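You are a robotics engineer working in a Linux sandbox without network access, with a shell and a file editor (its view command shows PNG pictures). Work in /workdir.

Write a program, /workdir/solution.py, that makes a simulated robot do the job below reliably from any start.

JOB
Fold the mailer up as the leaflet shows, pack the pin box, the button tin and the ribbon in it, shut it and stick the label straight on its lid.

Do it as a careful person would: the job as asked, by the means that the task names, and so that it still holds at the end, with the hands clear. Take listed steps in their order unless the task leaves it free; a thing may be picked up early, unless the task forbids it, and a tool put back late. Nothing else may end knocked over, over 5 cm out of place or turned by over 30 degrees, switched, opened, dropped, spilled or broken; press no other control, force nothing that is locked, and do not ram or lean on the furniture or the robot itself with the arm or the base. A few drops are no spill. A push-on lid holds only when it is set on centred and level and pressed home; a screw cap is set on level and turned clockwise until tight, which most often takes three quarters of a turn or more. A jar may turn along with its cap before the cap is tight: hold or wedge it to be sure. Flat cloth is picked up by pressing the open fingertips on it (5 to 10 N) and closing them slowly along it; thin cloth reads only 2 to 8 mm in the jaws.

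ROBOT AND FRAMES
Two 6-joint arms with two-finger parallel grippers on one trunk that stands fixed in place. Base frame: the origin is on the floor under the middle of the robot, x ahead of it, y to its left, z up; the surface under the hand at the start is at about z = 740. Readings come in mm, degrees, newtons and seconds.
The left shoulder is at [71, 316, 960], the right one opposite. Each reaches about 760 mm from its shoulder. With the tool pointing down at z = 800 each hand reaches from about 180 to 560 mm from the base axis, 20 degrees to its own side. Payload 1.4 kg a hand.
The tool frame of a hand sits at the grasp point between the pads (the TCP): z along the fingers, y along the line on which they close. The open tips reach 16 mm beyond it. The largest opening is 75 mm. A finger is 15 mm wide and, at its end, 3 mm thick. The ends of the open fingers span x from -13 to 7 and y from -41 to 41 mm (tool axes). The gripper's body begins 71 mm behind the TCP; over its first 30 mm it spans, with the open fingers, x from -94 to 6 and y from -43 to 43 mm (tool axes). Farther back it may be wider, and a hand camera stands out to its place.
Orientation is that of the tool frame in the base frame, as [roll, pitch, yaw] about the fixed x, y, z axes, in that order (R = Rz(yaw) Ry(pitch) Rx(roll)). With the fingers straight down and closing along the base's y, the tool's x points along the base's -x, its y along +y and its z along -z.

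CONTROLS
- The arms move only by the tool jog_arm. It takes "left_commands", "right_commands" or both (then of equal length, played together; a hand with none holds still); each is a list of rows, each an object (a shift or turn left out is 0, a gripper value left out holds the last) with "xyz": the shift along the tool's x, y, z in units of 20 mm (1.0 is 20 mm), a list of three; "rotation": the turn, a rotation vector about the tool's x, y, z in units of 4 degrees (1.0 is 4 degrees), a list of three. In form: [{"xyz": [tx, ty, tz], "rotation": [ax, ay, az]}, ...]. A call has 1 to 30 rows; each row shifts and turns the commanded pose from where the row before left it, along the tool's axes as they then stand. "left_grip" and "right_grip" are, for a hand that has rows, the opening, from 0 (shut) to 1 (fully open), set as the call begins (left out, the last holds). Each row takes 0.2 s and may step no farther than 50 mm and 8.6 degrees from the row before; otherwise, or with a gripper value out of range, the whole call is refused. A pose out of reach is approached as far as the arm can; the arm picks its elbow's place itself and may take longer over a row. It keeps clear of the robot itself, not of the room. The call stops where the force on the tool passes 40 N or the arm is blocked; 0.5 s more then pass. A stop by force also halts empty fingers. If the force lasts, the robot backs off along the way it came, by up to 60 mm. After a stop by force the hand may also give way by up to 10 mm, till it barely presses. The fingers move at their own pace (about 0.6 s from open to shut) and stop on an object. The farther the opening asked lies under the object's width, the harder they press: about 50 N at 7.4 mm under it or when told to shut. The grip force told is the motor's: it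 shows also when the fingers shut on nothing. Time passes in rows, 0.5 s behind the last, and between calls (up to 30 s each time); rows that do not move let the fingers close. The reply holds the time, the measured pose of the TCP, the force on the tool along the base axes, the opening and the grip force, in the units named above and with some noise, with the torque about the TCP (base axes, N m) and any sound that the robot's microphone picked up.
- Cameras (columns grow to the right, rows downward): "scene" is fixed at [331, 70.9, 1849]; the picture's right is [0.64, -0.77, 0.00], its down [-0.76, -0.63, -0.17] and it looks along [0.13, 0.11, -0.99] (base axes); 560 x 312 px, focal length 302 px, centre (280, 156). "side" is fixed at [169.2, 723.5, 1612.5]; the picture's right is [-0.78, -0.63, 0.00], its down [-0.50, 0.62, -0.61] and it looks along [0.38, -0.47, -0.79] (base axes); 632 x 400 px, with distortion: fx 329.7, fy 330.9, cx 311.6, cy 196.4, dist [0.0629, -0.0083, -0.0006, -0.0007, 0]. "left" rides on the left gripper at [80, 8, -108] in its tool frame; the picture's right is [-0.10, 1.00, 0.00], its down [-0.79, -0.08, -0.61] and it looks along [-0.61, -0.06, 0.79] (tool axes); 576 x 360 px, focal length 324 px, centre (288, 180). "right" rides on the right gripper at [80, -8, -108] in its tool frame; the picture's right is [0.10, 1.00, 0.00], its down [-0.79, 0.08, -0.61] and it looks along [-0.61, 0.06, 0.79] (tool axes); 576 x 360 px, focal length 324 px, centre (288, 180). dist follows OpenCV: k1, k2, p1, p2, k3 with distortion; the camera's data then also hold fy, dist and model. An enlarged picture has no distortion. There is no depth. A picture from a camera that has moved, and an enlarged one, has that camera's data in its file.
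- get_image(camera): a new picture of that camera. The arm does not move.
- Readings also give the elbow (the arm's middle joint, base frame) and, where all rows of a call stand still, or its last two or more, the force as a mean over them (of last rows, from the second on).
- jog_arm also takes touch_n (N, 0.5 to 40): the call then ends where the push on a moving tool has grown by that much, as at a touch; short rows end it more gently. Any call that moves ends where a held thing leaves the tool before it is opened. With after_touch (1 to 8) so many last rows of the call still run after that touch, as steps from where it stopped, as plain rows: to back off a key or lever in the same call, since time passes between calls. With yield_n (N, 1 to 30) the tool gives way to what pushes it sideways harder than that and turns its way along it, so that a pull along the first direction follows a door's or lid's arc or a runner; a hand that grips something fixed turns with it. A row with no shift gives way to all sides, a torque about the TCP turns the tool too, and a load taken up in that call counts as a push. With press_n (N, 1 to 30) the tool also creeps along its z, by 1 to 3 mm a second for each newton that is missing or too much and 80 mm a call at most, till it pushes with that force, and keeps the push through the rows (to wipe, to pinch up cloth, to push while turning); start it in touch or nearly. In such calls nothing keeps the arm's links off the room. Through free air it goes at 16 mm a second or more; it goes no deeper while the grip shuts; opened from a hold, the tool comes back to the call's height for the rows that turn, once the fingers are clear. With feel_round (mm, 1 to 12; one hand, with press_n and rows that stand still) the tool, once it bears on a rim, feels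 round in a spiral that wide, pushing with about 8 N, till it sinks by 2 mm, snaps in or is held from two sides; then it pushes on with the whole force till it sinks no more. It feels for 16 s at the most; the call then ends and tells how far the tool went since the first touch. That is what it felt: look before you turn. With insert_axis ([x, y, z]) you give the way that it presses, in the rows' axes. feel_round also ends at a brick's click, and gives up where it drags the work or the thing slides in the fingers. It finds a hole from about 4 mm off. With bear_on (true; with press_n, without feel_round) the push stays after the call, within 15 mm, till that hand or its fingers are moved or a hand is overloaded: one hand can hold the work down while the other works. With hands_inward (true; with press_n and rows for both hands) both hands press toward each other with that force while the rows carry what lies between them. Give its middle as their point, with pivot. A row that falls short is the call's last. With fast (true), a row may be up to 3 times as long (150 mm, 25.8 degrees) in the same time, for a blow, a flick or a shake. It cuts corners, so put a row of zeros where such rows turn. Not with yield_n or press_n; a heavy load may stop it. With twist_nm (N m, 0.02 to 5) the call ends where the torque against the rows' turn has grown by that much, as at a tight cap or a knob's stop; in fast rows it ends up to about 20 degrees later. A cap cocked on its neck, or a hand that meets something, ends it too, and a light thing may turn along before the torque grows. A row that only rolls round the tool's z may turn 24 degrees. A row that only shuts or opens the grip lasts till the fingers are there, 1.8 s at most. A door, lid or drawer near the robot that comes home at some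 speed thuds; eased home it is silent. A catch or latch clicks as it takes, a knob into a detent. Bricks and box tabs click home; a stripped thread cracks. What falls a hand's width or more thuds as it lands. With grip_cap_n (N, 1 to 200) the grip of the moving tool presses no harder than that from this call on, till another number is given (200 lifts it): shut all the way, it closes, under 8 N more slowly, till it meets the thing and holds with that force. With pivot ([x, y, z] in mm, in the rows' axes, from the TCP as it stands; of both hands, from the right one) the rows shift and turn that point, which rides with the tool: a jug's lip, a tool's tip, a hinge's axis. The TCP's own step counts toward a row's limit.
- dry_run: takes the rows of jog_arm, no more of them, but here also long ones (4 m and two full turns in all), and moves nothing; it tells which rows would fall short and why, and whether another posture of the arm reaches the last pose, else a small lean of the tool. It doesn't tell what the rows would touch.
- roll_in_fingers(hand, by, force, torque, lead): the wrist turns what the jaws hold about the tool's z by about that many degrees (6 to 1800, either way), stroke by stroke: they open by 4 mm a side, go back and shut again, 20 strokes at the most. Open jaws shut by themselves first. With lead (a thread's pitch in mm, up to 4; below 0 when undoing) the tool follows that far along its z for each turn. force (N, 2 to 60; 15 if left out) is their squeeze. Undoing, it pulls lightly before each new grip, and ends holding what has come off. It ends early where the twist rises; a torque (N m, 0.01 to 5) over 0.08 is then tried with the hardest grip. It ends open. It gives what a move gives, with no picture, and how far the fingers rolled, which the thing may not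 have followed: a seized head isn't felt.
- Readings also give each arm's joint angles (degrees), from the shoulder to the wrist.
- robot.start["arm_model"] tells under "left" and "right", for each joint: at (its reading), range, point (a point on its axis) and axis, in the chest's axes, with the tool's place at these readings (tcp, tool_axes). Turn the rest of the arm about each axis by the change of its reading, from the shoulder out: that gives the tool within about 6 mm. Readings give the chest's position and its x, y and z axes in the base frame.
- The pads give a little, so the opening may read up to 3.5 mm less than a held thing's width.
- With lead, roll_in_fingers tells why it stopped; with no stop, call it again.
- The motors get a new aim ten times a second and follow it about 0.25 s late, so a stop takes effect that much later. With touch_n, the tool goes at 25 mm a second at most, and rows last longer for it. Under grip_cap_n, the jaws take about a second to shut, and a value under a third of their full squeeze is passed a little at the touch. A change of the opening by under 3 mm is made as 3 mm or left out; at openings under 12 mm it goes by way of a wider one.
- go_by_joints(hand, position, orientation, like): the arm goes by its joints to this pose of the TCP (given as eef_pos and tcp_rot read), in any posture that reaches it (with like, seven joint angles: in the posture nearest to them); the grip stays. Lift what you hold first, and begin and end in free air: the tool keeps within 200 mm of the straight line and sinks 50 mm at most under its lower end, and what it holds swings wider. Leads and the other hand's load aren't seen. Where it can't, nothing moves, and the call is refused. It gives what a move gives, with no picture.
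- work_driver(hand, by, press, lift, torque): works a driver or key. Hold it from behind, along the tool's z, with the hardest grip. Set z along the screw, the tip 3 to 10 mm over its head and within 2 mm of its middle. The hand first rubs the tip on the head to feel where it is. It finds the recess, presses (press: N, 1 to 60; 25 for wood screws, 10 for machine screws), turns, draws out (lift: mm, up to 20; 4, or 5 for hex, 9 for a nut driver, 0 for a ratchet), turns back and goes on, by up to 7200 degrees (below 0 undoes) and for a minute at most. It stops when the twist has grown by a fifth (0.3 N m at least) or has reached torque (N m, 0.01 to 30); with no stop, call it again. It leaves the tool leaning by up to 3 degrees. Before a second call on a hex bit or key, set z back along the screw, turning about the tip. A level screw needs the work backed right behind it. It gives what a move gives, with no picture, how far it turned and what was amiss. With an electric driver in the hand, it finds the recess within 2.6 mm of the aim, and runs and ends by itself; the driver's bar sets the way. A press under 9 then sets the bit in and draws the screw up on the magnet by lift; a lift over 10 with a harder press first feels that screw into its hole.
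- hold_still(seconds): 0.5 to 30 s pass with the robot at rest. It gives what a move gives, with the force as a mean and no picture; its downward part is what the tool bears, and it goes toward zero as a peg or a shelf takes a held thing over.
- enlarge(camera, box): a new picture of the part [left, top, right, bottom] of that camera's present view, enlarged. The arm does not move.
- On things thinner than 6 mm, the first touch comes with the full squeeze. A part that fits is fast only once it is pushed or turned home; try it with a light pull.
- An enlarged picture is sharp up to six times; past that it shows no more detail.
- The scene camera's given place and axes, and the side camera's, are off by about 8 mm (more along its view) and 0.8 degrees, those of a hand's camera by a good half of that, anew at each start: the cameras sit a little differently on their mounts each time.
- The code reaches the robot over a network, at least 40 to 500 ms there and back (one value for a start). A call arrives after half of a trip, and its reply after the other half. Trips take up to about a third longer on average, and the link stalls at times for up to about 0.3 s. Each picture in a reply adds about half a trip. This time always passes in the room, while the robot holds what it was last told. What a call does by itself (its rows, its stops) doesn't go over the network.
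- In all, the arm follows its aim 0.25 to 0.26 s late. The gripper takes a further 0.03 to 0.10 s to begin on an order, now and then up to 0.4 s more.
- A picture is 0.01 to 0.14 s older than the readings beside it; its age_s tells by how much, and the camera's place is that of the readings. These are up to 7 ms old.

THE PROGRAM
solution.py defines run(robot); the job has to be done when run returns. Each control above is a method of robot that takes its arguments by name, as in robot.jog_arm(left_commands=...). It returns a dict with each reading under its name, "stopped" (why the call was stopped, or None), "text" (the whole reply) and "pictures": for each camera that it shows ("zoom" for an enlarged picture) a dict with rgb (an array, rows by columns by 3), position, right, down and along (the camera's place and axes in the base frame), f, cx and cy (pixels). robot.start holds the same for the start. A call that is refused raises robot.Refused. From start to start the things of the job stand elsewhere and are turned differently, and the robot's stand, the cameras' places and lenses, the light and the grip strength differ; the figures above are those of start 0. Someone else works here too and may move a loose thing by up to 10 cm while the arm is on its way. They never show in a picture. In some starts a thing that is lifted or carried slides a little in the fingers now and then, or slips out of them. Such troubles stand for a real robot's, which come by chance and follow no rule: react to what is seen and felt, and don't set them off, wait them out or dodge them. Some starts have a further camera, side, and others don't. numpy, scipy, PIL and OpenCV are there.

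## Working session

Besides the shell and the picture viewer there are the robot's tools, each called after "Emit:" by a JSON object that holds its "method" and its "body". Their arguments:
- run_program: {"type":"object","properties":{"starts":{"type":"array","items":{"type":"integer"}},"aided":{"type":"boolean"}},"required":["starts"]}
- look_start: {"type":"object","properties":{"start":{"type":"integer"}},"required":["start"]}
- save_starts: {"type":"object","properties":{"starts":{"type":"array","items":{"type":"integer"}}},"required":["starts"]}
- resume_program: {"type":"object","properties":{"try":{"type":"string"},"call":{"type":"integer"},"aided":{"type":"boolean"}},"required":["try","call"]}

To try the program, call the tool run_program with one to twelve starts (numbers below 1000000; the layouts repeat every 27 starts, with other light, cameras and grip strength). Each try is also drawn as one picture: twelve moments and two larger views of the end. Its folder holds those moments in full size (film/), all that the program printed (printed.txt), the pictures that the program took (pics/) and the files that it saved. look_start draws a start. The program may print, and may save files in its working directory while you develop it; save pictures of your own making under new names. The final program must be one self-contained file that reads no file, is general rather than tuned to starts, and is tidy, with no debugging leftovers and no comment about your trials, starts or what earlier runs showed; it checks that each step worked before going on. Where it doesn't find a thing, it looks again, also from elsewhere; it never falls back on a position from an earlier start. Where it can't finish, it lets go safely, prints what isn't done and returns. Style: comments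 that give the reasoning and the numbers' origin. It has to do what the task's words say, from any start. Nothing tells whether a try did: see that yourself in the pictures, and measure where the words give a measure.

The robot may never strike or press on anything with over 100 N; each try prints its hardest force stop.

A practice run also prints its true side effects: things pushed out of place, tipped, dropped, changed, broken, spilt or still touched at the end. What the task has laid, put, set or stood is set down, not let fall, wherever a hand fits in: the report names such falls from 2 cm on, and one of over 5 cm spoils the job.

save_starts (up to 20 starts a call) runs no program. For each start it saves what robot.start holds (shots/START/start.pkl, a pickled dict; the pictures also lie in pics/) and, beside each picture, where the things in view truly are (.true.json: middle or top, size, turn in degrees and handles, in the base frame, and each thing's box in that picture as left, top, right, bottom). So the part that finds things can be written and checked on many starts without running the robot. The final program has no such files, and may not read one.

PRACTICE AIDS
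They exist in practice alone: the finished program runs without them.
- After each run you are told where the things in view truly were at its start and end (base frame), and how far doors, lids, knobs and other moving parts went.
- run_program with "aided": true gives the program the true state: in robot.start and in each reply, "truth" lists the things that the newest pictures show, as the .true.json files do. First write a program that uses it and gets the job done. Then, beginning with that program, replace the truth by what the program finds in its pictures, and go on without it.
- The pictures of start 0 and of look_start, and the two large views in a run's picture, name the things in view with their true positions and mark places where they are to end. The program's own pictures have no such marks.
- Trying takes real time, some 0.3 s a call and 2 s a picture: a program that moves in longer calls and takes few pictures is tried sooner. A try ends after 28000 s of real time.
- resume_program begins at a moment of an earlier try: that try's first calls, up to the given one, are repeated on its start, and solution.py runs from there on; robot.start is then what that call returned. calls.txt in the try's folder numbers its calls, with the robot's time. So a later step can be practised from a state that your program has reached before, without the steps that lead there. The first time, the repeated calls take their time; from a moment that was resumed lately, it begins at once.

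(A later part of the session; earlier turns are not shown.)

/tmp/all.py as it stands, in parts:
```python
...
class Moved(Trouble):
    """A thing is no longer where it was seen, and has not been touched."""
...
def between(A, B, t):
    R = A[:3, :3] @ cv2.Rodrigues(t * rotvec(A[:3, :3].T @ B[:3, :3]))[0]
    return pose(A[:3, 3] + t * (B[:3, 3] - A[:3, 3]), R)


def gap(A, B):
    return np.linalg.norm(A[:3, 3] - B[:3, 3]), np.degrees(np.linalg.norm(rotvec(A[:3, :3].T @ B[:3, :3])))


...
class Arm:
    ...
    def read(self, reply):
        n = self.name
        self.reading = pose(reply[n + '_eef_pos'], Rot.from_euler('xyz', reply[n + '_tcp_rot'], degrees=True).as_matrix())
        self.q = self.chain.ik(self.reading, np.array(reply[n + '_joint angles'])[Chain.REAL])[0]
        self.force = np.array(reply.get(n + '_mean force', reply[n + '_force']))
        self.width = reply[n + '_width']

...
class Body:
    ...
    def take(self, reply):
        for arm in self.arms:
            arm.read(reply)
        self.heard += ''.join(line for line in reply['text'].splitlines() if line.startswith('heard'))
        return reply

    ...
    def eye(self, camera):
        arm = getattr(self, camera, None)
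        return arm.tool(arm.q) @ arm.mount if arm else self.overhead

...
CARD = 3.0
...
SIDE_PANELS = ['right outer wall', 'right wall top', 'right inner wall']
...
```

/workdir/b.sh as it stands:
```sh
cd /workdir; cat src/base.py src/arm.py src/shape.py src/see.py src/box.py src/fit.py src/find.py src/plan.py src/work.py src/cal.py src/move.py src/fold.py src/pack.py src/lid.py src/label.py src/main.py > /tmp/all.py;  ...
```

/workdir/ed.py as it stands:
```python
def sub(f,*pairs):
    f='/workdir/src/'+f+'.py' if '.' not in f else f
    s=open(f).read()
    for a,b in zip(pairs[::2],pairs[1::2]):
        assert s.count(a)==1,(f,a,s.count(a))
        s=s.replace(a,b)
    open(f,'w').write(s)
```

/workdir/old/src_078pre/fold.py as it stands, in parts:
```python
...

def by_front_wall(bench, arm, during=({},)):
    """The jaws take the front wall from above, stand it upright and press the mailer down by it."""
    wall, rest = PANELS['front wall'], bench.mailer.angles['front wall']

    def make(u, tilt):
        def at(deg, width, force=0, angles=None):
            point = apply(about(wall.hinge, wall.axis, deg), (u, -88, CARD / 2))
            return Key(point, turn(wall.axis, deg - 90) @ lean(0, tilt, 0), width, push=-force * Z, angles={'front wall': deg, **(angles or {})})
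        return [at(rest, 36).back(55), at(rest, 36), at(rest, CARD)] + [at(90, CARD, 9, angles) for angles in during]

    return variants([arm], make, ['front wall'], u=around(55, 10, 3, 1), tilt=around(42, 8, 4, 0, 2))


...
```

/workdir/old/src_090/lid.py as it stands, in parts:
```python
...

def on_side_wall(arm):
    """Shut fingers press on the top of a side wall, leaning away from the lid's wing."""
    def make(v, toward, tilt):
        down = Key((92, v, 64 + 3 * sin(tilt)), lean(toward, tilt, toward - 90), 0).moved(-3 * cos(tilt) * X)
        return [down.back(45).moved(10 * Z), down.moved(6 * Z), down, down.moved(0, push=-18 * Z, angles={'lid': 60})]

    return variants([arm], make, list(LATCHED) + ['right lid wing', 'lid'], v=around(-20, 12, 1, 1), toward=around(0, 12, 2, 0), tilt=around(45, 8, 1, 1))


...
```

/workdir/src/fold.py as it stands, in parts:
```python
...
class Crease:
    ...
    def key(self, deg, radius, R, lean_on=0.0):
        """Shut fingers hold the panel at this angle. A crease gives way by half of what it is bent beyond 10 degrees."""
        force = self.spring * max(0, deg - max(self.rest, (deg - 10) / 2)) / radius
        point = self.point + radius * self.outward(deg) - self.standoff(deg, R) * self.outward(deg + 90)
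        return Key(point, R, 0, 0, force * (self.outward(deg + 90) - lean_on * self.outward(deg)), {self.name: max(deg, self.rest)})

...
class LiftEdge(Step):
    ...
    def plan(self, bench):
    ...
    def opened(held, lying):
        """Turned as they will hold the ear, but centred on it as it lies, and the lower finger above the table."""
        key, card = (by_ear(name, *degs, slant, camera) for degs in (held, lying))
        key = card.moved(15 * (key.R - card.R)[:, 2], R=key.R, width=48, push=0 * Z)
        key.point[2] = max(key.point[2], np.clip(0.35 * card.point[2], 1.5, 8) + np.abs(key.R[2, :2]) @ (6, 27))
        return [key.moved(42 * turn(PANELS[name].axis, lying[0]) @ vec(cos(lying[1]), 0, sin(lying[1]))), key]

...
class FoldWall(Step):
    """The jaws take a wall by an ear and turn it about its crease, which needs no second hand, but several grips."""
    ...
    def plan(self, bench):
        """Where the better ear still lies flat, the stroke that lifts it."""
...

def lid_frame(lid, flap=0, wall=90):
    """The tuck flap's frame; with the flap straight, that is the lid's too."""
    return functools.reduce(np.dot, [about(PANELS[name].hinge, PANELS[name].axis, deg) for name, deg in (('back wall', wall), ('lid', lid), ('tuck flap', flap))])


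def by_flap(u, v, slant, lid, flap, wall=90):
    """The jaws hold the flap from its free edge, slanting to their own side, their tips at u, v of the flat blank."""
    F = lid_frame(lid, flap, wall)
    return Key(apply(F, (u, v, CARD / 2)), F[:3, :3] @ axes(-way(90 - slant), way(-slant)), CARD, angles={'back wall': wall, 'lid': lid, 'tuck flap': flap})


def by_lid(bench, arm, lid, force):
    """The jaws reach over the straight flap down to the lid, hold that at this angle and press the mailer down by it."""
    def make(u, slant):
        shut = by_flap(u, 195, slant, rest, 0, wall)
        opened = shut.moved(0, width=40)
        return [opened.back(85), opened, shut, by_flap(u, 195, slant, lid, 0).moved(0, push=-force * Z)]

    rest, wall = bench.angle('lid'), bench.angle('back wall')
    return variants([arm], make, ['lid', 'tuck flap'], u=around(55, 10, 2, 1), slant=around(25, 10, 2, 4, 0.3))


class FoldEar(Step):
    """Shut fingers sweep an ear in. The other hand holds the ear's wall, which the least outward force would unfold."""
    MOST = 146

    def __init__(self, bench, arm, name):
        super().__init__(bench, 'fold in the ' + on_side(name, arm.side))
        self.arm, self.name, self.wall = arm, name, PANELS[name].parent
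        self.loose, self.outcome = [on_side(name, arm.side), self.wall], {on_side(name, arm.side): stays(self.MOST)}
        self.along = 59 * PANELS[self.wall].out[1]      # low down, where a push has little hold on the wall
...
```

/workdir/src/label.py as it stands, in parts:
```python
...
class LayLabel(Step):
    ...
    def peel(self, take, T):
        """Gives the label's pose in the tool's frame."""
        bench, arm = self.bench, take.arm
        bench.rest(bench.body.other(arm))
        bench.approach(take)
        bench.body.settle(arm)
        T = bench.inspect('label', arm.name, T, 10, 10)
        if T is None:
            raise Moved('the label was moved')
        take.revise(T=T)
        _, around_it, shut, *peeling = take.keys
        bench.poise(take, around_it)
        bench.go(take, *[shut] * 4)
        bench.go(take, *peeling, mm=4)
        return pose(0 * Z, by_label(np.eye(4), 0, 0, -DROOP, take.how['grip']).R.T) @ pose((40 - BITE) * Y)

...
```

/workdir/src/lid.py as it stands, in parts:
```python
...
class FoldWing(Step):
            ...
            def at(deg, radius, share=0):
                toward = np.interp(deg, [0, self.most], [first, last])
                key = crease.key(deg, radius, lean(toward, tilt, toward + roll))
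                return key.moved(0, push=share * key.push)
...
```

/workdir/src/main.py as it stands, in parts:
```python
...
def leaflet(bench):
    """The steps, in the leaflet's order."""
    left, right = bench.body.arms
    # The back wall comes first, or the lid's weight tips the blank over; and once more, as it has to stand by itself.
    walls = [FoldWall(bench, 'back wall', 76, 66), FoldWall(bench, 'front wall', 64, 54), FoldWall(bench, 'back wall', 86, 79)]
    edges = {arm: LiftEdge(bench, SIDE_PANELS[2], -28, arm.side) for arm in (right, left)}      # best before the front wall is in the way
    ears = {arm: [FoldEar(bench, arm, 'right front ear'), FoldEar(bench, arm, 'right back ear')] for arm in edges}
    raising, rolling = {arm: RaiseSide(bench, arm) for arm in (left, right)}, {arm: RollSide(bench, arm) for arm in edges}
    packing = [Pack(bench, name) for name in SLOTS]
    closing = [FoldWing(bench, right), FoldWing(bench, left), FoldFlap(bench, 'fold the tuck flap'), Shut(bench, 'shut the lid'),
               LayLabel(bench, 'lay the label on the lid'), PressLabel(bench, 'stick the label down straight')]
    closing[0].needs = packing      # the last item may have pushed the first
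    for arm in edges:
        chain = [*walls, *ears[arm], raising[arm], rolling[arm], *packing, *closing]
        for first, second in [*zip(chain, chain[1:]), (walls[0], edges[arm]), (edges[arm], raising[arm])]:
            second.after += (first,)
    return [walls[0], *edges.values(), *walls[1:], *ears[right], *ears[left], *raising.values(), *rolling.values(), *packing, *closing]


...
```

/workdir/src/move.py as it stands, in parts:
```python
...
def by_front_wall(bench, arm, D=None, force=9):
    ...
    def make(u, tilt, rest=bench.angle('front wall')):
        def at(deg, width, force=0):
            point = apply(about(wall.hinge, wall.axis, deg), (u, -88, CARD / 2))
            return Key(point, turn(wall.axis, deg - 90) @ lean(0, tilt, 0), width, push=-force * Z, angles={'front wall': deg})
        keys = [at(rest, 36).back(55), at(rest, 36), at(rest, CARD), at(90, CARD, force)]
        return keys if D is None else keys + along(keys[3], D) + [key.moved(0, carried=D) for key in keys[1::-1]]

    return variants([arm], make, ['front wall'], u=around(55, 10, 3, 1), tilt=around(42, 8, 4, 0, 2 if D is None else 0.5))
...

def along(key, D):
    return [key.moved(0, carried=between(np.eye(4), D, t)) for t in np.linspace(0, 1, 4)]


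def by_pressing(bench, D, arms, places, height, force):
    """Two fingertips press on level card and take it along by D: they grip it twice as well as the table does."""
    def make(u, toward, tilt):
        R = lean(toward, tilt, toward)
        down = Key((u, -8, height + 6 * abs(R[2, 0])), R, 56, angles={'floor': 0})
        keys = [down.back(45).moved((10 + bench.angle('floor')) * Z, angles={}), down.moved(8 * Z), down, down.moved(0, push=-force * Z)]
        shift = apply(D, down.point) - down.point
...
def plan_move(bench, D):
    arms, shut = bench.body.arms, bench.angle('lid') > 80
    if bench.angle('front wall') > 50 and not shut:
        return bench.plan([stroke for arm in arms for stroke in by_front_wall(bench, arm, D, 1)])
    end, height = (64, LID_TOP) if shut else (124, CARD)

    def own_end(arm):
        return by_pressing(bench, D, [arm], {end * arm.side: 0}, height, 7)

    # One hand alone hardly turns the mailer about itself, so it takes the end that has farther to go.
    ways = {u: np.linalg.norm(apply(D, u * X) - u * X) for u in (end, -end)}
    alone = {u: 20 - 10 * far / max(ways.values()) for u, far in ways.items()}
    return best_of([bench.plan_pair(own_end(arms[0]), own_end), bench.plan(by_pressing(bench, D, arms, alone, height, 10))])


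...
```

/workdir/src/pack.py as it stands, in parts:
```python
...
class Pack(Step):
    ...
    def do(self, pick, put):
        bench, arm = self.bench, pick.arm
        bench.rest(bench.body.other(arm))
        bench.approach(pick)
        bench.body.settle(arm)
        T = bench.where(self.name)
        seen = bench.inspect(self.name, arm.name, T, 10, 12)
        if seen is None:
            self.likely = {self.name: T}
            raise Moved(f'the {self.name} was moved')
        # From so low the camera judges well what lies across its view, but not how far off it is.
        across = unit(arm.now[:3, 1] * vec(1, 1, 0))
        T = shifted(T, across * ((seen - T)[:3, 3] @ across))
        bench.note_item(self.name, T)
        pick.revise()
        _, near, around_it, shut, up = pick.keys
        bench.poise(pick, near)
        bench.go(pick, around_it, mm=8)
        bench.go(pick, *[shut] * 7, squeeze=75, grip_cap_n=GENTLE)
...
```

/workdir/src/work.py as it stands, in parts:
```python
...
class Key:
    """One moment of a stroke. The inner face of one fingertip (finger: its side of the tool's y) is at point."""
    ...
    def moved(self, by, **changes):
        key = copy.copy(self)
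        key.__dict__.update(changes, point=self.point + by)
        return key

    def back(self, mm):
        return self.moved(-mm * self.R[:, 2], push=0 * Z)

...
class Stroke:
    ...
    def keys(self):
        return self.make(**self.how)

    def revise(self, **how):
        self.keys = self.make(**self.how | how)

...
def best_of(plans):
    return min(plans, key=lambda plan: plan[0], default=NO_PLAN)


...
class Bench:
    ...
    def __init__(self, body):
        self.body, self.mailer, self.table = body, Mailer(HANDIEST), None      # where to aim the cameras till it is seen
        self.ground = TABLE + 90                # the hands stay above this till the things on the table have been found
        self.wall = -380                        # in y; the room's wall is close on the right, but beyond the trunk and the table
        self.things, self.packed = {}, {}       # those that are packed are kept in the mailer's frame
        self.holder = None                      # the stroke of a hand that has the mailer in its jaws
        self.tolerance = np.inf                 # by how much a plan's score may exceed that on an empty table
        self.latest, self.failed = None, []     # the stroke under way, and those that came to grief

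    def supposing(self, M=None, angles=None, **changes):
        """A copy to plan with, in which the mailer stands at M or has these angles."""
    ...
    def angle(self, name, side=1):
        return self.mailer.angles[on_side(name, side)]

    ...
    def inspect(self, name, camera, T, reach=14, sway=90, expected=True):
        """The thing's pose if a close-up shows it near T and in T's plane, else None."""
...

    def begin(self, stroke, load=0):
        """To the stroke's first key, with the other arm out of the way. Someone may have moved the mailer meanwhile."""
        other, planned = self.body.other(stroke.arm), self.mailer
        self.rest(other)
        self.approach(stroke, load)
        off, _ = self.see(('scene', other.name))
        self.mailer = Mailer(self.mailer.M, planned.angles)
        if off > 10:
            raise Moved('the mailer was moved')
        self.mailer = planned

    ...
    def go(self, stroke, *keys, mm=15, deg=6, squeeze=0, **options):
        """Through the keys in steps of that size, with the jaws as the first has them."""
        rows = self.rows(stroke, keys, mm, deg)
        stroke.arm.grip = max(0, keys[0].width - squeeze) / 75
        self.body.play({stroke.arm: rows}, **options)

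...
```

```bash
cd /workdir && cat > /tmp/e1.py <<'EOF'
from ed import sub
s=open('src/fold.py').read()
a=s.index('def lid_frame('); b=s.index('class FoldEar')
block=s[a:b]
open('src/fold.py','w').write(s[:a]+s[b:])
block=block.replace('''def by_lid(bench, arm, lid, force):
    """The jaws reach over the straight flap down to the lid, hold that at this angle and press the mailer down by it."""''','''def by_lid(bench, arm, lid, force, D=None):
    """As by_front_wall, but the jaws reach over the straight flap down to the lid, and hold that at this angle."""''').replace('''        return [opened.back(85), opened, shut, by_flap(u, 195, slant, lid, 0).moved(0, push=-force * Z)]
''','''        return carrying([opened.back(85), opened, shut, by_flap(u, 195, slant, lid, 0).moved(0, push=-force * Z)], D)
''')
sub('move','def on_side_wall(', block+'def on_side_wall(',
'''        keys = [at(rest, 36).back(55), at(rest, 36), at(rest, CARD), at(90, CARD, force)]
        return keys if D is None else keys + along(keys[3], D) + [key.moved(0, carried=D) for key in keys[1::-1]]
''','''        return carrying([at(rest, 36).back(55), at(rest, 36), at(rest, CARD), at(90, CARD, force)], D)
''',
'''def along(key, D):
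    return [key.moved(0, carried=between(np.eye(4), D, t)) for t in np.linspace(0, 1, 4)]


''','',
'def by_front_wall(','''def along(key, D):
    return [key.moved(0, carried=between(np.eye(4), D, t)) for t in np.linspace(0, 1, 4)]


def carrying(keys, D):
    """The keys of a grip; if it takes the mailer along by D, also those of that way and of letting go."""
    return keys if D is None else keys + along(keys[3], D) + [key.moved(0, carried=D) for key in keys[1::-1]]


def by_front_wall(''',
'''        return bench.plan([stroke for arm in arms for stroke in by_front_wall(bench, arm, D, 1)])
''','''        plans = [bench.plan([stroke for arm in arms for stroke in by_front_wall(bench, arm, D, 1)])]
        if plans[0][0] > 10 and bench.angle('tuck flap') < 20:      # the lid is the softer handle, but easier to reach
            plans.append(bench.plan([stroke for arm in arms for stroke in by_lid(bench, arm, bench.angle('lid'), 1, D)]))
        return best_of(plans)
''')
sub('main',"FoldWall(bench, 'back wall', 86, 79)","FoldWall(bench, 'back wall', 84, 79)")
sub('pack','''        seen = bench.inspect(self.name, arm.name, T, 10, 12)
        if seen is None:
            self.likely = {self.name: T}
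            raise Moved(f'the {self.name} was moved')
''','''        self.likely = {self.name: T}
        seen = bench.last_look(self.name, arm, T)
''')
sub('label','''        T = bench.inspect('label', arm.name, T, 10, 10)
        if T is None:
            raise Moved('the label was moved')
        take.revise(T=T)
''','''        take.revise(T=bench.last_look('label', arm, T))
''')
sub('work','''    def begin(self, stroke, load=0):''','''    def last_look(self, name, arm, T):
        """A thing's pose as the hand sees it that is about to take it at T. Someone may have moved it meanwhile."""
        seen = self.inspect(name, arm.name, T, 10, 12)
        missed, self.missed = self.missed, T if seen is None else None
        # If it was missed here before and has been found in the same place since, only this camera's view is poor.
        if seen is None and (missed is None or gap(missed, T)[0] > 5):
            raise Moved(f'the {name} was moved')
        return T if seen is None else seen

    def begin(self, stroke, load=0):''',
'''        self.latest, self.failed = None, []     # the stroke under way, and those that came to grief
''','''        self.latest, self.failed = None, []     # the stroke under way, and those that came to grief
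        self.missed = None                      # where a hand has just failed to see what it came for
''')
EOF
PYTHONPATH=. python3 /tmp/e1.py && sh b.sh && cat src/lid.py && grep -n "by_lid" src/*.py
```

```text
# ---------------------------------------------------------------------------------------------- shutting

class FoldWing(Step):
    """Shut fingers sweep a wing in. It has to stay within a few degrees of square, or it lands on the side wall or
    on the contents; its crease has no stop, so the last degrees are made in small steps."""
    NAME = 'right lid wing'

    def __init__(self, bench, arm):
        super().__init__(bench, f'fold the {arm.name} lid wing')
        self.arm, self.loose, self.most = arm, [on_side(self.NAME, arm.side)], 154

    def done(self):
        return self.bench.angle(self.NAME, self.arm.side) > 87 - self.made

    def plan(self, bench):
        lid = np.clip(bench.angle('lid'), 0, 20)
        held = bench.supposing(angles={'lid': lid})
        crease = Crease(held.mailer, self.NAME, self.arm.side, 157, depth=10)

        def make(first, last, tilt, roll):
            def at(deg, radius, share=0):
                toward = np.interp(deg, [0, self.most], [first, last])
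                key = crease.key(deg, radius, lean(toward, tilt, toward + roll))
                return key.moved(0, push=share * key.push)
            behind = at(crease.rest, 40).moved(-16 * crease.outward(crease.rest + 90))
            sweep = [at(deg, 41, 0.45) for deg in np.linspace(crease.rest, self.most - 6, 8)]
            home = [at(deg, radius).moved(0, angles={self.NAME: max(deg, 92)}) for deg, radius in ((125, 40), (95, 41), (65, 46))]
            return [behind.back(45), behind] + sweep + home + [home[-1].back(45)]

        strokes = variants([self.arm], make, [self.NAME], first=around(0, 10, 1, 1), last=around(-25, 10, 2, 1), tilt=around(60, 8, 2, 1), roll=around(0, 30, 3, 0))
        return held.plan_pair(strokes, lambda arm: by_lid(bench, arm, lid, 7))

    def do(self, stroke, holder):
        bench, keys = self.bench, stroke.keys
        with bench.gripped(holder):
            bench.approach(stroke)
            bench.poise(stroke, keys[1])
            bench.go(stroke, *keys[2:10], mm=10)
            self.most += 4
            Crease(bench.mailer, self.NAME, stroke.side, 157, depth=10).urge(bench, stroke, keys[9], self.most)
            bench.go(stroke, *keys[10:], mm=10)
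            bench.expect({self.NAME: 93}, stroke.side)


class FoldFlap(Step):
    """The jaws turn the flap forward. The hand can go no lower than level, so the lid is bent back meanwhile."""
    loose = ('tuck flap', 'lid')

    def done(self):
        return self.bench.angle('tuck flap') > 62 - 3 * self.made

    def plan(self, bench):
        def make(u, slant, most):
            turned = [by_flap(u, 226, slant, -0.28 * deg, deg).moved(0, push=vec(0, 1, -2) * deg / 55) for deg in np.linspace(rest, most, 7)[1:]]
            first, last = by_flap(u, 226, slant, bench.angle('lid'), rest), by_flap(u, 226, slant, 0, stays(most))
            opened = [key.moved(0, width=30) for key in (first, last)]
            return [opened[0].back(55), opened[0], first] + turned + [last, opened[1], opened[1].back(50)]

        rest = bench.angle('tuck flap')
        strokes = variants(bench.body.arms, make, ['tuck flap'], u=around(10, 15, 0, 2), slant=around(8, 12, 0, 3), most=around(116, 8, 2, 0, 3))
        return bench.plan_pair(strokes, on_side_wall)

    def do(self, stroke, holder):
        bench, keys = self.bench, stroke.keys
        with bench.pressed(holder):
            bench.approach(stroke)
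            bench.poise(stroke, keys[1])
            bench.pinch(stroke, keys[2])
            bench.go(stroke, *keys[3:9], squeeze=CARD)
            bench.body.wait(SETTING)
            peek(bench, f'{keys[8].point}', stroke) #dev
            bench.go(stroke, keys[9], squeeze=CARD)
            bench.go(stroke, keys[10], *keys[10:])
            bench.expect(keys[-1].angles)


def astride(lid, flap, u, pitch, out=35):
    """One fingertip lies on the lid, 22 mm from the flap's crease, and the other that far out on the flap."""
    A, B = lid_frame(lid), lid_frame(lid, flap)
    a, b = apply(A, (u, 183, 0)), apply(B, (u, 205 + out, 0))
    roll = turn(X, max(-8, heading((a - b)[1:])))
    R = roll @ lean(0, pitch, 0)
    push = np.clip(lid / 20, 0, 2) * A[:3, 2] + max(0, flap - 70) / 20 * B[:3, 2]
    return Key(b + 6 * sin(pitch) * roll[:, 2], R, np.linalg.norm(a - b), finger_toward(R, -roll[:, 1]), push, {'lid': lid, 'tuck flap': flap})


def on_lid(lid, u, pitch, force):
    """The jaws are level, and the rear fingertip presses on the lid."""
    F, R = lid_frame(lid), lean(0, pitch, 0)
    return Key(apply(F, (u, 183, 0)) + 6 * sin(pitch) * Z, R, 40, finger_toward(R, Y), force * F[:3, 2], {'lid': lid, 'tuck flap': 180 - lid})


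class Shut(Step):
    """One finger brings the lid down while the other bends the flap in. The flap clears the front wall only when it is
    bent to 107 degrees, and reaches that wall with the lid at 57. A lid that is not tucked in springs up again."""
    loose, others, flush = ['lid'], [{'lid': lid, 'tuck flap': 72} for lid in (0, 25, 50)], False

    def done(self):
        return self.flush and self.bench.angle('lid') > 84

    def plan(self, bench):
        lid, flap = bench.angle('lid'), bench.angle('tuck flap')

        def make(**how):
            above = astride(lid, flap, out=28, **how).moved(8 * Z, push=0 * Z, width=62)
            keys = [above.moved(vec(0, -25, 50)), above, astride(max(lid, 8), 82, out=32, **how).moved(0, width=62)]
            steps = (20, 88), (32, 90), (44, 92), (45, 102), (46, 112), (47, 122), (55, 122), (63, 122)
            keys += [astride(max(lid, deg), bent, **how) for deg, bent in steps]
            home = [on_lid(max(lid, deg), force=force, **how) for deg, force in ((70, 3), (80, 4), (90, 5), (90, 14))]
            return (keys if lid < 65 else [home[0].back(45), home[0].back(8)]) + home + [home[-1].moved(z * Z, push=0 * Z) for z in (0, 45)]

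        strokes = variants(bench.body.arms, make, ['tuck flap', 'front wall', 'lid'], u=around(0, 20, 0, 2), pitch=around(30, 8, 2, 2))
        return bench.plan_pair(strokes, on_side_wall)

    def do(self, stroke, holder):
        bench, keys = self.bench, stroke.keys
        with bench.pressed(holder):
            bench.approach(stroke)
            bench.poise(stroke, keys[1])
            bench.go(stroke, keys[2], mm=8)
            if not bench.insist(stroke, *keys[3:-6], grip_cap_n=10):
                raise Trouble('the lid met something on its way down')
            for key in keys[-6:-2]:
                bench.go(stroke, key, mm=8)
            # A flap or wing that stood on the contents would leave the fingertip 9 mm higher.
            self.flush = bench.fingertip(stroke, key.finger)[2] < key.point[2] + 4.5
            peek(bench, f'{key.point} {key.push}', stroke, key.finger) #dev
            bench.go(stroke, *keys[-2:], mm=8)
            bench.expect({'lid': 90, 'tuck flap': 90})
src/fold.py:252:        return held.plan_pair(strokes, lambda arm: by_front_wall(bench, arm) if front else by_lid(bench, arm, bench.angle('lid'), 5))
src/lid.py:33:        return held.plan_pair(strokes, lambda arm: by_lid(bench, arm, lid, 7))
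src/move.py:43:def by_lid(bench, arm, lid, force, D=None):
src/move.py:83:            plans.append(bench.plan([stroke for arm in arms for stroke in by_lid(bench, arm, bench.angle('lid'), 1, D)]))
```

```bash
cd /workdir && cat > /tmp/e1.py <<'EOF'
from ed import sub
sub('fold','''            keys = [Key((u, v, z), R, 0) for u, z in ((240, 55), (230, 5), (198, 5), (190, 18), (168, 4), (159, 16), (140, 8))]
''','''            low = np.interp(bench.angle(SIDE_PANELS[2], self.arm.side), [12, 18], [5, 7])
            keys = [Key((u, v, z), R, 0) for u, z in ((240, 55), (230, low), (198, low), (190, 18), (168, 4), (159, 16), (140, 8))]
''')
EOF
PYTHONPATH=. python3 /tmp/e1.py && sh b.sh && (timeout 500 python3 dry1.py 093_start344 398 5 7 | cut -c1-200 | tail -20) ; (SEED=1 timeout 500 python3 dry.py 12 22 | tail)
```

```text
== fold in the right front ear #0 call 399 real 0 cpu 0
  here inf free 2.8 best 11.1 after 41
  * move [459. 163.] -112 x1.0 right 1 {u: 55, slant: 35} 
  <> [459. 163.] -112  F=81 B=88 rbe=-18 lbe=-10 RI=15 LI=22
  * 11.2 right 1 {toward: -29, tilt: 47} trunk:5 things:6 card:8
  * 11.2 left -1 {u: 45, tilt: 26} reach:6
  <> [459. 163.] -112  F=81 B=88 rfe=86 rbe=-18 lbe=-10 RI=15 LI=22
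== fold in the right back ear #0 call 436 real 13 cpu 14
  here inf free 5.0 best 8.8 after 32
  * move [350. 209.] -84 x1.0 right 1 {u: 55, tilt: 34} 
  <> [350. 209.] -84  F=81 B=88 rfe=86 rbe=-18 lbe=-10 RI=15 LI=22
  * 9.3 right 1 {toward: -37, tilt: 50} things:-2 card:-0
  * 9.3 left -1 {u: 55, slant: 25} 
  <> [350. 209.] -84  F=81 B=88 rfe=86 rbe=86 lbe=-10 RI=15 LI=22
12: 111s calls 494 sim 1138s moves 6 tries 25 troubles 0 staged 0 
22: 191s calls 538 sim 1265s moves 8 tries 29 troubles 2 staged 2 
```

```bash
cd /workdir && grep TROUBLE /tmp/dry/22.txt | cut -c1-200; cp -r src old/src_094; cp solution.py /tmp/sol_dry.py
```

```text
  TROUBLE the hands have no room for it @make_room>strokes_of return strokes_of(NO_PLAN)
  TROUBLE the hands have no room for it @make_room>strokes_of return strokes_of(NO_PLAN)
```

Emit:
{"method": "run_program", "body": {"starts": [309,319,344,348,405,406,408,410,412,423,424,430], "aided": true}}

```text
start 309: the program ran to its end; ended at 1648 s after 939 calls; force stops 4, the hardest at 84 N; side effects: none; picture: runs/094_start309/film.png
truly, at the start (base frame, mm): mailer middle [306.0, -122.0, 741.0], turned -88.0 degrees; pin box middle [607.0, 114.0, 756.0], turned -78.0 degrees; mailer inside top [310.0, -122.0, 743.0], turned -88.0 degrees; button tin middle [529.0, 106.0, 756.0], turned -96.0 degrees; ribbon middle [684.0, 121.0, 756.0], turned -64.0 degrees; label middle [393.0, -500.0, 815.0], turned -84.0 degrees; mailer right outer wall middle [312.0, -246.0, 741.0], turned to -0.0 degrees (shut 90.0, open 0.0); mailer right back ear middle [389.0, -229.0, 741.0], turned to 0.0 degrees (shut 90.0, open 0.0); mailer right wall top middle [313.0, -279.0, 741.0], turned to -0.0 degrees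 (shut 90.0, open 0.0); mailer back wall middle [386.0, -118.0, 741.0], turned to -0.0 degrees (shut 90.0, open 0.0); mailer right front ear middle [233.0, -236.0, 741.0], turned to -0.0 degrees (shut 90.0, open 0.0); mailer right inner wall middle [314.0, -312.0, 741.0], turned to -0.0 degrees (shut 90.0, open 0.0); mailer right lid wing middle [468.0, -219.0, 741.0], turned to 0.0 degrees (shut 90.0, open 0.0); mailer front wall middle [227.0, -125.0, 741.0], turned to 0.0 degrees (shut 90.0, open 0.0); mailer lid middle [464.0, -115.0, 741.0], turned to -0.0 degrees (shut 90.0, open 0.0); mailer left back ear middle [379.0, -7.0, 741.0], turned to 0.0 degrees (shut 90.0, open 0.0)
truly, at the end (base frame, mm): mailer middle [457.0, -28.0, 741.0], turned -84.0 degrees; pin box middle [610.0, 115.0, 756.0], turned -78.0 degrees; mailer inside top [460.0, -28.0, 743.0], turned -84.0 degrees; button tin middle [532.0, 107.0, 756.0], turned -96.0 degrees; ribbon middle [687.0, 123.0, 756.0], turned -64.0 degrees; label middle [393.0, -500.0, 815.0], turned -84.0 degrees; label feeder middle [436.0, -496.0, 777.0], turned -84.0 degrees; mailer left inner wall middle [441.0, 124.0, 816.0], turned to 22.9 degrees (shut 90.0, open 0.0); mailer right wall top middle [469.0, -159.0, 793.0], turned to 29.9 degrees (shut 90.0, open 0.0); mailer left wall top middle [443.0, 111.0, 786.0], turned to 1.1 degrees (shut 90.0, open 0.0); mailer right inner wall middle [467.0, -131.0, 807.0], turned to 77.9 degrees (shut 90.0, open 0.0); mailer left lid wing middle [502.0, 81.0, 849.0], turned to -0.2 degrees (shut 90.0, open 0.0); mailer right lid wing middle [522.0, -127.0, 849.0], turned to 0.4 degrees (shut 90.0, open 0.0); mailer right front ear middle [431.0, -123.0, 774.0],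 turned to 85.3 degrees (shut 90.0, open 0.0); mailer right outer wall middle [468.0, -140.0, 766.0], turned to 52.3 degrees (shut 90.0, open 0.0); mailer left outer wall middle [445.0, 87.0, 763.0], turned to 43.9 degrees (shut 90.0, open 0.0)
truly, parts that move: mailer right outer wall turns from 90 (shut) to 0 (open) degrees: -0 at the start, -0 to 91.3 on the way, 52.3 at the end; mailer right back ear turns from 90 (shut) to 0 (open) degrees: 0 at the start, -46.3 to 141.1 on the way, 83.6 at the end; mailer right wall top turns from 90 (shut) to 0 (open) degrees: -0 at the start, -12.5 to 63.8 on the way, 29.9 at the end; mailer back wall turns from 90 (shut) to 0 (open) degrees: -0 at the start, -0 to 150.2 on the way, 86.7 at the end; mailer right front ear turns from 90 (shut) to 0 (open) degrees: -0 at the start, -0 to 145.2 on the way, 85.3 at the end; mailer right inner wall turns from 90 (shut) to 0 (open) degrees: -0 at the start, -0 to 137 on the way, 77.9 at the end; mailer right lid wing turns from 90 (shut) to 0 (open) degrees: 0 at the start, -1.7 to 7.7 on the way, 0.4 at the end; mailer front wall turns from 90 (shut) to 0 (open) degrees: 0 at the start, 0 to 132.8 on the way, 77.9 at the end
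Stopped: could not roll the right inner wall over (it did not stay).

start 319: the program ran to its end; ended at 2608 s after 1285 calls; force stops 0; side effects: none; picture: runs/094_start319/film.png
truly, at the start (base frame, mm): mailer middle [450.0, -38.0, 741.0], turned -134.0 degrees; pin box middle [692.0, 272.0, 756.0], turned -124.0 degrees; mailer inside top [453.0, -41.0, 743.0], turned -134.0 degrees; button tin middle [632.0, 323.0, 756.0], turned -142.0 degrees; ribbon middle [751.0, 222.0, 756.0], turned -110.0 degrees; label middle [464.0, -360.0, 815.0], turned -112.0 degrees; mailer right wall top middle [339.0, -151.0, 741.0], turned to -0.0 degrees (shut 90.0, open 0.0); mailer right outer wall middle [363.0, -127.0, 741.0], turned to -0.0 degrees (shut 90.0, open 0.0); mailer right front ear middle [316.0, -63.0, 741.0], turned to -0.0 degrees (shut 90.0, open 0.0); mailer right inner wall middle [316.0, -174.0, 741.0], turned to -0.0 degrees (shut 90.0, open 0.0); mailer right back ear middle [427.0, -172.0, 741.0], turned to 0.0 degrees (shut 90.0, open 0.0); mailer front wall middle [393.0, 17.0, 741.0], turned to 0.0 degrees (shut 90.0, open 0.0); mailer back wall middle [507.0, -94.0, 741.0], turned to -0.0 degrees (shut 90.0, open 0.0); mailer right lid wing middle [489.0, -223.0, 741.0], turned to 0.0 degrees (shut 90.0, open 0.0); mailer lid middle [562.0, -148.0, 741.0], turned to -0.0 degrees (shut 90.0, open 0.0); mailer left front ear middle [472.0, 96.0, 741.0], turned to -0.0 degrees (shut 90.0, open 0.0)
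truly, at the end (base frame, mm): mailer middle [456.0, 112.0, 741.0], turned -82.0 degrees; pin box middle [459.0, 61.0, 751.0], turned -176.0 degrees; mailer inside top [460.0, 113.0, 743.0], turned -82.0 degrees; button tin middle [473.0, 115.0, 751.0], turned -76.0 degrees; ribbon middle [442.0, 157.0, 751.0], turned -12.0 degrees; label middle [455.0, 113.0, 802.0], turned -82.0 degrees; label feeder middle [504.0, -376.0, 777.0], turned -112.0 degrees; mailer left wall top middle [444.0, 202.0, 803.0], turned to 80.3 degrees (shut 90.0, open 0.0); mailer left front ear middle [416.0, 198.0, 771.0], turned to 89.4 degrees (shut 90.0, open 0.0); mailer left outer wall middle [443.0, 205.0, 772.0], turned to 89.6 degrees (shut 90.0, open 0.0); mailer left inner wall middle [444.0, 198.0, 774.0], turned to 98.9 degrees (shut 90.0, open 0.0); mailer left lid wing middle [447.0, 192.0, 778.0], turned to 95.9 degrees (shut 90.0, open 0.0); mailer left back ear middle [471.0, 205.0, 770.0], turned to 89.4 degrees (shut 90.0, open 0.0); mailer lid middle [457.0, 112.0, 800.0], turned to 91.5 degrees (shut 90.0, open 0.0); mailer front wall middle [408.0, 105.0, 772.0], turned to 89.2 degrees (shut 90.0, open 0.0); mailer tuck flap middle [411.0, 106.0, 771.0], turned to 88.1 degrees (shut 90.0, open 0.0)
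truly, parts that move: mailer right wall top turns from 90 (shut) to 0 (open) degrees: -0 at the start, -0 to 82.3 on the way, 82.2 at the end; mailer right outer wall turns from 90 (shut) to 0 (open) degrees: -0 at the start, -0.1 to 90.5 on the way, 89.6 at the end; mailer right front ear turns from 90 (shut) to 0 (open) degrees: -0 at the start, -0.1 to 151.9 on the way, 89.4 at the end; mailer right inner wall turns from 90 (shut) to 0 (open) degrees: -0 at the start, -0.1 to 128 on the way, 97 at the end; mailer right back ear turns from 90 (shut) to 0 (open) degrees: 0 at the start, -50.3 to 139.9 on the way, 89.4 at the end; mailer front wall turns from 90 (shut) to 0 (open) degrees: 0 at the start, 0 to 124.9 on the way, 89.2 at the end; mailer back wall turns from 90 (shut) to 0 (open) degrees: -0 at the start, -0 to 150.7 on the way, 91.3 at the end; mailer right lid wing turns from 90 (shut) to 0 (open) degrees: 0 at the start, 0 to 158.2 on the way, 93.1 at the end
Done: the mailer is folded, packed, shut and labelled.

start 344: the program ran to its end; ended at 2925 s after 1554 calls; force stops 1, the hardest at 40 N; side effects: none; picture: runs/094_start344/film.png
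truly, at the start (base frame, mm): mailer middle [258.0, 156.0, 741.0], turned -104.0 degrees; pin box middle [458.0, 446.0, 756.0], turned 62.0 degrees; mailer inside top [262.0, 155.0, 743.0], turned -104.0 degrees; button tin middle [523.0, 403.0, 756.0], turned 44.0 degrees; ribbon middle [393.0, 489.0, 756.0], turned 76.0 degrees; label middle [415.0, -150.0, 815.0], turned -85.0 degrees; mailer right back ear middle [307.0, 29.0, 741.0], turned to 0.0 degrees (shut 90.0, open 0.0); mailer right outer wall middle [228.0, 36.0, 741.0], turned to -0.0 degrees (shut 90.0, open 0.0); mailer right wall top middle [220.0, 3.0, 741.0], turned to -0.0 degrees (shut 90.0, open 0.0); mailer left inner wall middle [304.0, 341.0, 741.0], turned to -0.0 degrees (shut 90.0, open 0.0); mailer left wall top middle [296.0, 309.0, 741.0], turned to -0.0 degrees (shut 90.0, open 0.0); mailer right inner wall middle [212.0, -29.0, 741.0], turned to -0.0 degrees (shut 90.0, open 0.0); mailer left front ear middle [210.0, 283.0, 741.0], turned to -0.0 degrees (shut 90.0, open 0.0); mailer left outer wall middle [288.0, 277.0, 741.0], turned to -0.0 degrees (shut 90.0, open 0.0); mailer right lid wing middle [385.0, 17.0, 741.0], turned to 0.0 degrees (shut 90.0, open 0.0); mailer right front ear middle [155.0, 67.0, 741.0], turned to -0.0 degrees (shut 90.0, open 0.0)
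truly, at the end (base frame, mm): mailer middle [430.0, 99.0, 741.0], turned -80.0 degrees; pin box middle [434.0, 48.0, 751.0], turned 6.0 degrees; mailer inside top [434.0, 100.0, 743.0], turned -80.0 degrees; button tin middle [447.0, 104.0, 751.0], turned 128.0 degrees; ribbon middle [411.0, 142.0, 751.0], turned 149.0 degrees; label middle [430.0, 98.0, 802.0], turned -79.0 degrees; parts board middle [458.0, 446.0, 744.0], turned 56.0 degrees; mailer left wall top middle [414.0, 188.0, 802.0], turned to 93.0 degrees (shut 90.0, open 0.0); label feeder middle [458.0, -147.0, 777.0], turned -86.0 degrees; mailer left outer wall middle [413.0, 191.0, 772.0], turned to 89.6 degrees (shut 90.0, open 0.0); mailer left front ear middle [386.0, 183.0, 771.0], turned to 89.4 degrees (shut 90.0, open 0.0); mailer left inner wall middle [415.0, 184.0, 772.0], turned to 86.3 degrees (shut 90.0, open 0.0); mailer left lid wing middle [417.0, 178.0, 778.0], turned to 94.1 degrees (shut 90.0, open 0.0); mailer left back ear middle [441.0, 192.0, 770.0], turned to 89.4 degrees (shut 90.0, open 0.0); mailer lid middle [430.0, 99.0, 800.0], turned to 91.5 degrees (shut 90.0, open 0.0); mailer right wall top middle [446.0, 10.0, 802.0], turned to 91.3 degrees (shut 90.0, open 0.0)
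truly, parts that move: mailer right back ear turns from 90 (shut) to 0 (open) degrees: 0 at the start, -18.7 to 146.7 on the way, 89.4 at the end; mailer right outer wall turns from 90 (shut) to 0 (open) degrees: -0 at the start, -0.1 to 90.4 on the way, 89.5 at the end; mailer right wall top turns from 90 (shut) to 0 (open) degrees: -0 at the start, -0.1 to 92.5 on the way, 91.3 at the end; mailer left inner wall turns from 90 (shut) to 0 (open) degrees: -0 at the start, -0 to 134.8 on the way, 86.3 at the end; mailer left wall top turns from 90 (shut) to 0 (open) degrees: -0 at the start, -0 to 93.3 on the way, 93 at the end; mailer right inner wall turns from 90 (shut) to 0 (open) degrees: -0 at the start, -0.1 to 139.3 on the way, 88 at the end; mailer left front ear turns from 90 (shut) to 0 (open) degrees: -0 at the start, -29.5 to 149.7 on the way, 89.4 at the end; mailer left outer wall turns from 90 (shut) to 0 (open) degrees: -0 at the start, -0.1 to 90.5 on the way, 89.6 at the end
Done: the mailer is folded, packed, shut and labelled.

start 348: the program ran to its end; ended at 2981 s after 1576 calls; force stops 5, the hardest at 97 N; side effects: none; picture: runs/094_start348/film.png
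truly, at the start (base frame, mm): mailer middle [293.0, 13.0, 741.0], turned -67.0 degrees; pin box middle [345.0, 350.0, 756.0], turned -89.0 degrees; mailer inside top [297.0, 14.0, 743.0], turned -67.0 degrees; button tin middle [267.0, 356.0, 756.0], turned -107.0 degrees; ribbon middle [422.0, 343.0, 756.0], turned -75.0 degrees; label middle [438.0, -186.0, 815.0], turned -95.0 degrees; parts board middle [345.0, 350.0, 744.0], turned -95.0 degrees; mailer front wall middle [221.0, -18.0, 741.0], turned to 0.0 degrees (shut 90.0, open 0.0); mailer right front ear middle [265.0, -120.0, 741.0], turned to -0.0 degrees (shut 90.0, open 0.0); mailer right outer wall middle [342.0, -102.0, 741.0], turned to -0.0 degrees (shut 90.0, open 0.0); mailer left inner wall middle [219.0, 188.0, 741.0], turned to -0.0 degrees (shut 90.0, open 0.0); mailer left lid wing middle [398.0, 170.0, 741.0], turned to 0.0 degrees (shut 90.0, open 0.0); mailer back wall middle [367.0, 44.0, 741.0], turned to -0.0 degrees (shut 90.0, open 0.0); mailer left back ear middle [322.0, 146.0, 741.0], turned to 0.0 degrees (shut 90.0, open 0.0); mailer right wall top middle [355.0, -133.0, 741.0], turned to -0.0 degrees (shut 90.0, open 0.0); mailer left wall top middle [232.0, 158.0, 741.0], turned to -0.0 degrees (shut 90.0, open 0.0)
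truly, at the end (base frame, mm): mailer middle [398.0, 0.0, 741.0], turned -92.0 degrees; pin box middle [345.0, 350.0, 756.0], turned -89.0 degrees; mailer inside top [402.0, 0.0, 743.0], turned -92.0 degrees; button tin middle [267.0, 356.0, 756.0], turned -107.0 degrees; ribbon middle [422.0, 343.0, 756.0], turned -75.0 degrees; label middle [438.0, -186.0, 815.0], turned -95.0 degrees; parts board middle [345.0, 350.0, 744.0], turned -95.0 degrees; mailer right lid wing middle [443.0, -105.0, 850.0], turned to -1.2 degrees (shut 90.0, open 0.0); mailer right wall top middle [395.0, -123.0, 798.0], turned to 30.2 degrees (shut 90.0, open 0.0); label feeder middle [481.0, -189.0, 777.0], turned -95.0 degrees; mailer right inner wall middle [395.0, -93.0, 807.0], turned to 78.4 degrees (shut 90.0, open 0.0); mailer left lid wing middle [448.0, 103.0, 850.0], turned to 0.1 degrees (shut 90.0, open 0.0); mailer right outer wall middle [395.0, -108.0, 768.0], turned to 60.8 degrees (shut 90.0, open 0.0); mailer right front ear middle [367.0, -90.0, 771.0], turned to 86.3 degrees (shut 90.0, open 0.0); mailer left wall top middle [401.0, 91.0, 802.0], turned to 93.3 degrees (shut 90.0, open 0.0); mailer right back ear middle [423.0, -91.0, 770.0], turned to 87.7 degrees (shut 90.0, open 0.0)
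truly, parts that move: mailer front wall turns from 90 (shut) to 0 (open) degrees: 0 at the start, 0 to 124.3 on the way, 88.8 at the end; mailer right front ear turns from 90 (shut) to 0 (open) degrees: -0 at the start, -0 to 141.2 on the way, 86.3 at the end; mailer right outer wall turns from 90 (shut) to 0 (open) degrees: -0 at the start, -0.1 to 91.3 on the way, 60.8 at the end; mailer left inner wall turns from 90 (shut) to 0 (open) degrees: -0 at the start, -0 to 129.1 on the way, 86 at the end; mailer left lid wing turns from 90 (shut) to 0 (open) degrees: 0 at the start, 0 to 0.1 on the way, 0.1 at the end; mailer back wall turns from 90 (shut) to 0 (open) degrees: -0 at the start, -0 to 150.4 on the way, 91.1 at the end; mailer left back ear turns from 90 (shut) to 0 (open) degrees: 0 at the start, -49 to 140.5 on the way, 89.4 at the end; mailer right wall top turns from 90 (shut) to 0 (open) degrees: -0 at the start, -19.8 to 69.4 on the way, 30.2 at the end
Stopped: could not roll the right inner wall over (the left jaws missed the card).

start 405: the program ran to its end; ended at 2202 s after 1224 calls; force stops 0; side effects: none; picture: runs/094_start405/film.png
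truly, at the start (base frame, mm): mailer middle [471.0, 129.0, 741.0], turned -121.0 degrees; pin box middle [587.0, 434.0, 756.0], turned -75.0 degrees; mailer inside top [474.0, 127.0, 743.0], turned -121.0 degrees; button tin middle [510.0, 422.0, 756.0], turned -93.0 degrees; ribbon middle [664.0, 447.0, 756.0], turned -61.0 degrees; label middle [552.0, -229.0, 815.0], turned -67.0 degrees; mailer right inner wall middle [372.0, -35.0, 741.0], turned to -0.0 degrees (shut 90.0, open 0.0); mailer right wall top middle [389.0, -7.0, 741.0], turned to -0.0 degrees (shut 90.0, open 0.0); mailer right front ear middle [346.0, 74.0, 741.0], turned to -0.0 degrees (shut 90.0, open 0.0); mailer right outer wall middle [407.0, 22.0, 741.0], turned to -0.0 degrees (shut 90.0, open 0.0); mailer right back ear middle [480.0, -7.0, 741.0], turned to 0.0 degrees (shut 90.0, open 0.0); mailer front wall middle [403.0, 170.0, 741.0], turned to 0.0 degrees (shut 90.0, open 0.0); mailer right lid wing middle [551.0, -42.0, 741.0], turned to 0.0 degrees (shut 90.0, open 0.0); mailer back wall middle [539.0, 87.0, 741.0], turned to -0.0 degrees (shut 90.0, open 0.0); mailer lid middle [605.0, 47.0, 741.0], turned to -0.0 degrees (shut 90.0, open 0.0); mailer left front ear middle [461.0, 264.0, 741.0], turned to -0.0 degrees (shut 90.0, open 0.0)
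truly, at the end (base frame, mm): mailer middle [427.0, 83.0, 741.0], turned -86.0 degrees; pin box middle [425.0, 32.0, 751.0], turned -2.0 degrees; mailer inside top [431.0, 84.0, 743.0], turned -86.0 degrees; button tin middle [443.0, 86.0, 751.0], turned -15.0 degrees; ribbon middle [413.0, 130.0, 751.0], turned -70.0 degrees; label middle [427.0, 83.0, 802.0], turned -85.0 degrees; mailer left wall top middle [420.0, 173.0, 803.0], turned to 78.4 degrees (shut 90.0, open 0.0); mailer right wall top middle [434.0, -6.0, 803.0], turned to 88.1 degrees (shut 90.0, open 0.0); mailer right front ear middle [406.0, -9.0, 771.0], turned to 89.4 degrees (shut 90.0, open 0.0); mailer left front ear middle [392.0, 171.0, 771.0], turned to 89.4 degrees (shut 90.0, open 0.0); label feeder middle [591.0, -212.0, 777.0], turned -67.0 degrees; mailer left outer wall middle [420.0, 177.0, 772.0], turned to 89.7 degrees (shut 90.0, open 0.0); mailer right outer wall middle [434.0, -10.0, 772.0], turned to 89.5 degrees (shut 90.0, open 0.0); mailer left inner wall middle [420.0, 170.0, 774.0], turned to 100.8 degrees (shut 90.0, open 0.0); mailer right inner wall middle [434.0, -3.0, 773.0], turned to 91.3 degrees (shut 90.0, open 0.0); mailer left lid wing middle [422.0, 163.0, 778.0], turned to 95.9 degrees (shut 90.0, open 0.0)
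truly, parts that move: mailer right inner wall turns from 90 (shut) to 0 (open) degrees: -0 at the start, -0 to 134.5 on the way, 91.3 at the end; mailer right wall top turns from 90 (shut) to 0 (open) degrees: -0 at the start, -0 to 88.3 on the way, 88.1 at the end; mailer right front ear turns from 90 (shut) to 0 (open) degrees: -0 at the start, -0 to 142.2 on the way, 89.4 at the end; mailer right outer wall turns from 90 (shut) to 0 (open) degrees: -0 at the start, -0.1 to 90.4 on the way, 89.5 at the end; mailer right back ear turns from 90 (shut) to 0 (open) degrees: 0 at the start, -45.3 to 144.2 on the way, 89.4 at the end; mailer front wall turns from 90 (shut) to 0 (open) degrees: 0 at the start, 0 to 123.7 on the way, 89.2 at the end; mailer right lid wing turns from 90 (shut) to 0 (open) degrees: 0 at the start, 0 to 162.3 on the way, 96.1 at the end; mailer back wall turns from 90 (shut) to 0 (open) degrees: -0 at the start, -0.1 to 149.8 on the way, 91.3 at the end
Done: the mailer is folded, packed, shut and labelled.

start 406: the program ran to its end; ended at 2386 s after 1365 calls; force stops 2, the hardest at 42 N; side effects: none; picture: runs/094_start406/film.png
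truly, at the start (base frame, mm): mailer middle [318.0, -39.0, 741.0], turned -77.0 degrees; pin box middle [526.0, 271.0, 756.0], turned 11.0 degrees; mailer inside top [322.0, -38.0, 743.0], turned -77.0 degrees; button tin middle [533.0, 193.0, 756.0], turned -7.0 degrees; ribbon middle [519.0, 348.0, 756.0], turned 25.0 degrees; label middle [453.0, -290.0, 815.0], turned -70.0 degrees; mailer right outer wall middle [347.0, -159.0, 741.0], turned to -0.0 degrees (shut 90.0, open 0.0); mailer right front ear middle [268.0, -165.0, 741.0], turned to -0.0 degrees (shut 90.0, open 0.0); mailer front wall middle [241.0, -57.0, 741.0], turned to 0.0 degrees (shut 90.0, open 0.0); mailer right wall top middle [355.0, -192.0, 741.0], turned to -0.0 degrees (shut 90.0, open 0.0); mailer right back ear middle [420.0, -129.0, 741.0], turned to 0.0 degrees (shut 90.0, open 0.0); mailer back wall middle [396.0, -20.0, 741.0], turned to -0.0 degrees (shut 90.0, open 0.0); mailer right inner wall middle [362.0, -224.0, 741.0], turned to -0.0 degrees (shut 90.0, open 0.0); mailer right lid wing middle [495.0, -104.0, 741.0], turned to 0.0 degrees (shut 90.0, open 0.0); mailer lid middle [472.0, -2.0, 741.0], turned to -0.0 degrees (shut 90.0, open 0.0); mailer left front ear middle [217.0, 52.0, 741.0], turned to -0.0 degrees (shut 90.0, open 0.0)
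truly, at the end (base frame, mm): mailer middle [405.0, 143.0, 741.0], turned -81.0 degrees; pin box middle [407.0, 94.0, 751.0], turned 5.0 degrees; mailer inside top [409.0, 144.0, 743.0], turned -81.0 degrees; button tin middle [423.0, 149.0, 751.0], turned 105.0 degrees; ribbon middle [386.0, 188.0, 751.0], turned 126.0 degrees; label middle [403.0, 143.0, 802.0], turned -80.0 degrees; mailer left wall top middle [391.0, 233.0, 803.0], turned to 79.3 degrees (shut 90.0, open 0.0); label feeder middle [493.0, -275.0, 777.0], turned -70.0 degrees; mailer left outer wall middle [390.0, 236.0, 772.0], turned to 89.6 degrees (shut 90.0, open 0.0); mailer left front ear middle [363.0, 228.0, 771.0], turned to 89.4 degrees (shut 90.0, open 0.0); mailer left inner wall middle [391.0, 229.0, 774.0], turned to 99.9 degrees (shut 90.0, open 0.0); mailer left lid wing middle [394.0, 224.0, 778.0], turned to 93.1 degrees (shut 90.0, open 0.0); mailer left back ear middle [418.0, 237.0, 770.0], turned to 89.4 degrees (shut 90.0, open 0.0); mailer lid middle [405.0, 144.0, 800.0], turned to 91.5 degrees (shut 90.0, open 0.0); parts board middle [527.0, 271.0, 744.0], turned 5.0 degrees; mailer front wall middle [356.0, 136.0, 772.0], turned to 89.2 degrees (shut 90.0, open 0.0)
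truly, parts that move: mailer right outer wall turns from 90 (shut) to 0 (open) degrees: -0 at the start, -0.1 to 90.5 on the way, 89.5 at the end; mailer right front ear turns from 90 (shut) to 0 (open) degrees: -0 at the start, -0 to 149.8 on the way, 89.4 at the end; mailer front wall turns from 90 (shut) to 0 (open) degrees: 0 at the start, 0 to 122.7 on the way, 89.2 at the end; mailer right wall top turns from 90 (shut) to 0 (open) degrees: -0 at the start, -0.2 to 90.9 on the way, 89.8 at the end; mailer right back ear turns from 90 (shut) to 0 (open) degrees: 0 at the start, -17.4 to 151 on the way, 89.4 at the end; mailer back wall turns from 90 (shut) to 0 (open) degrees: -0 at the start, -0 to 149.4 on the way, 91.3 at the end; mailer right inner wall turns from 90 (shut) to 0 (open) degrees: -0 at the start, -0.4 to 137.7 on the way, 89.6 at the end; mailer right lid wing turns from 90 (shut) to 0 (open) degrees: 0 at the start, -0.4 to 160.2 on the way, 95.2 at the end
Done: the mailer is folded, packed, shut and labelled.

start 408: the program ran to its end; ended at 2186 s after 1242 calls; force stops 1, the hardest at 40 N; side effects: none; picture: runs/094_start408/film.png
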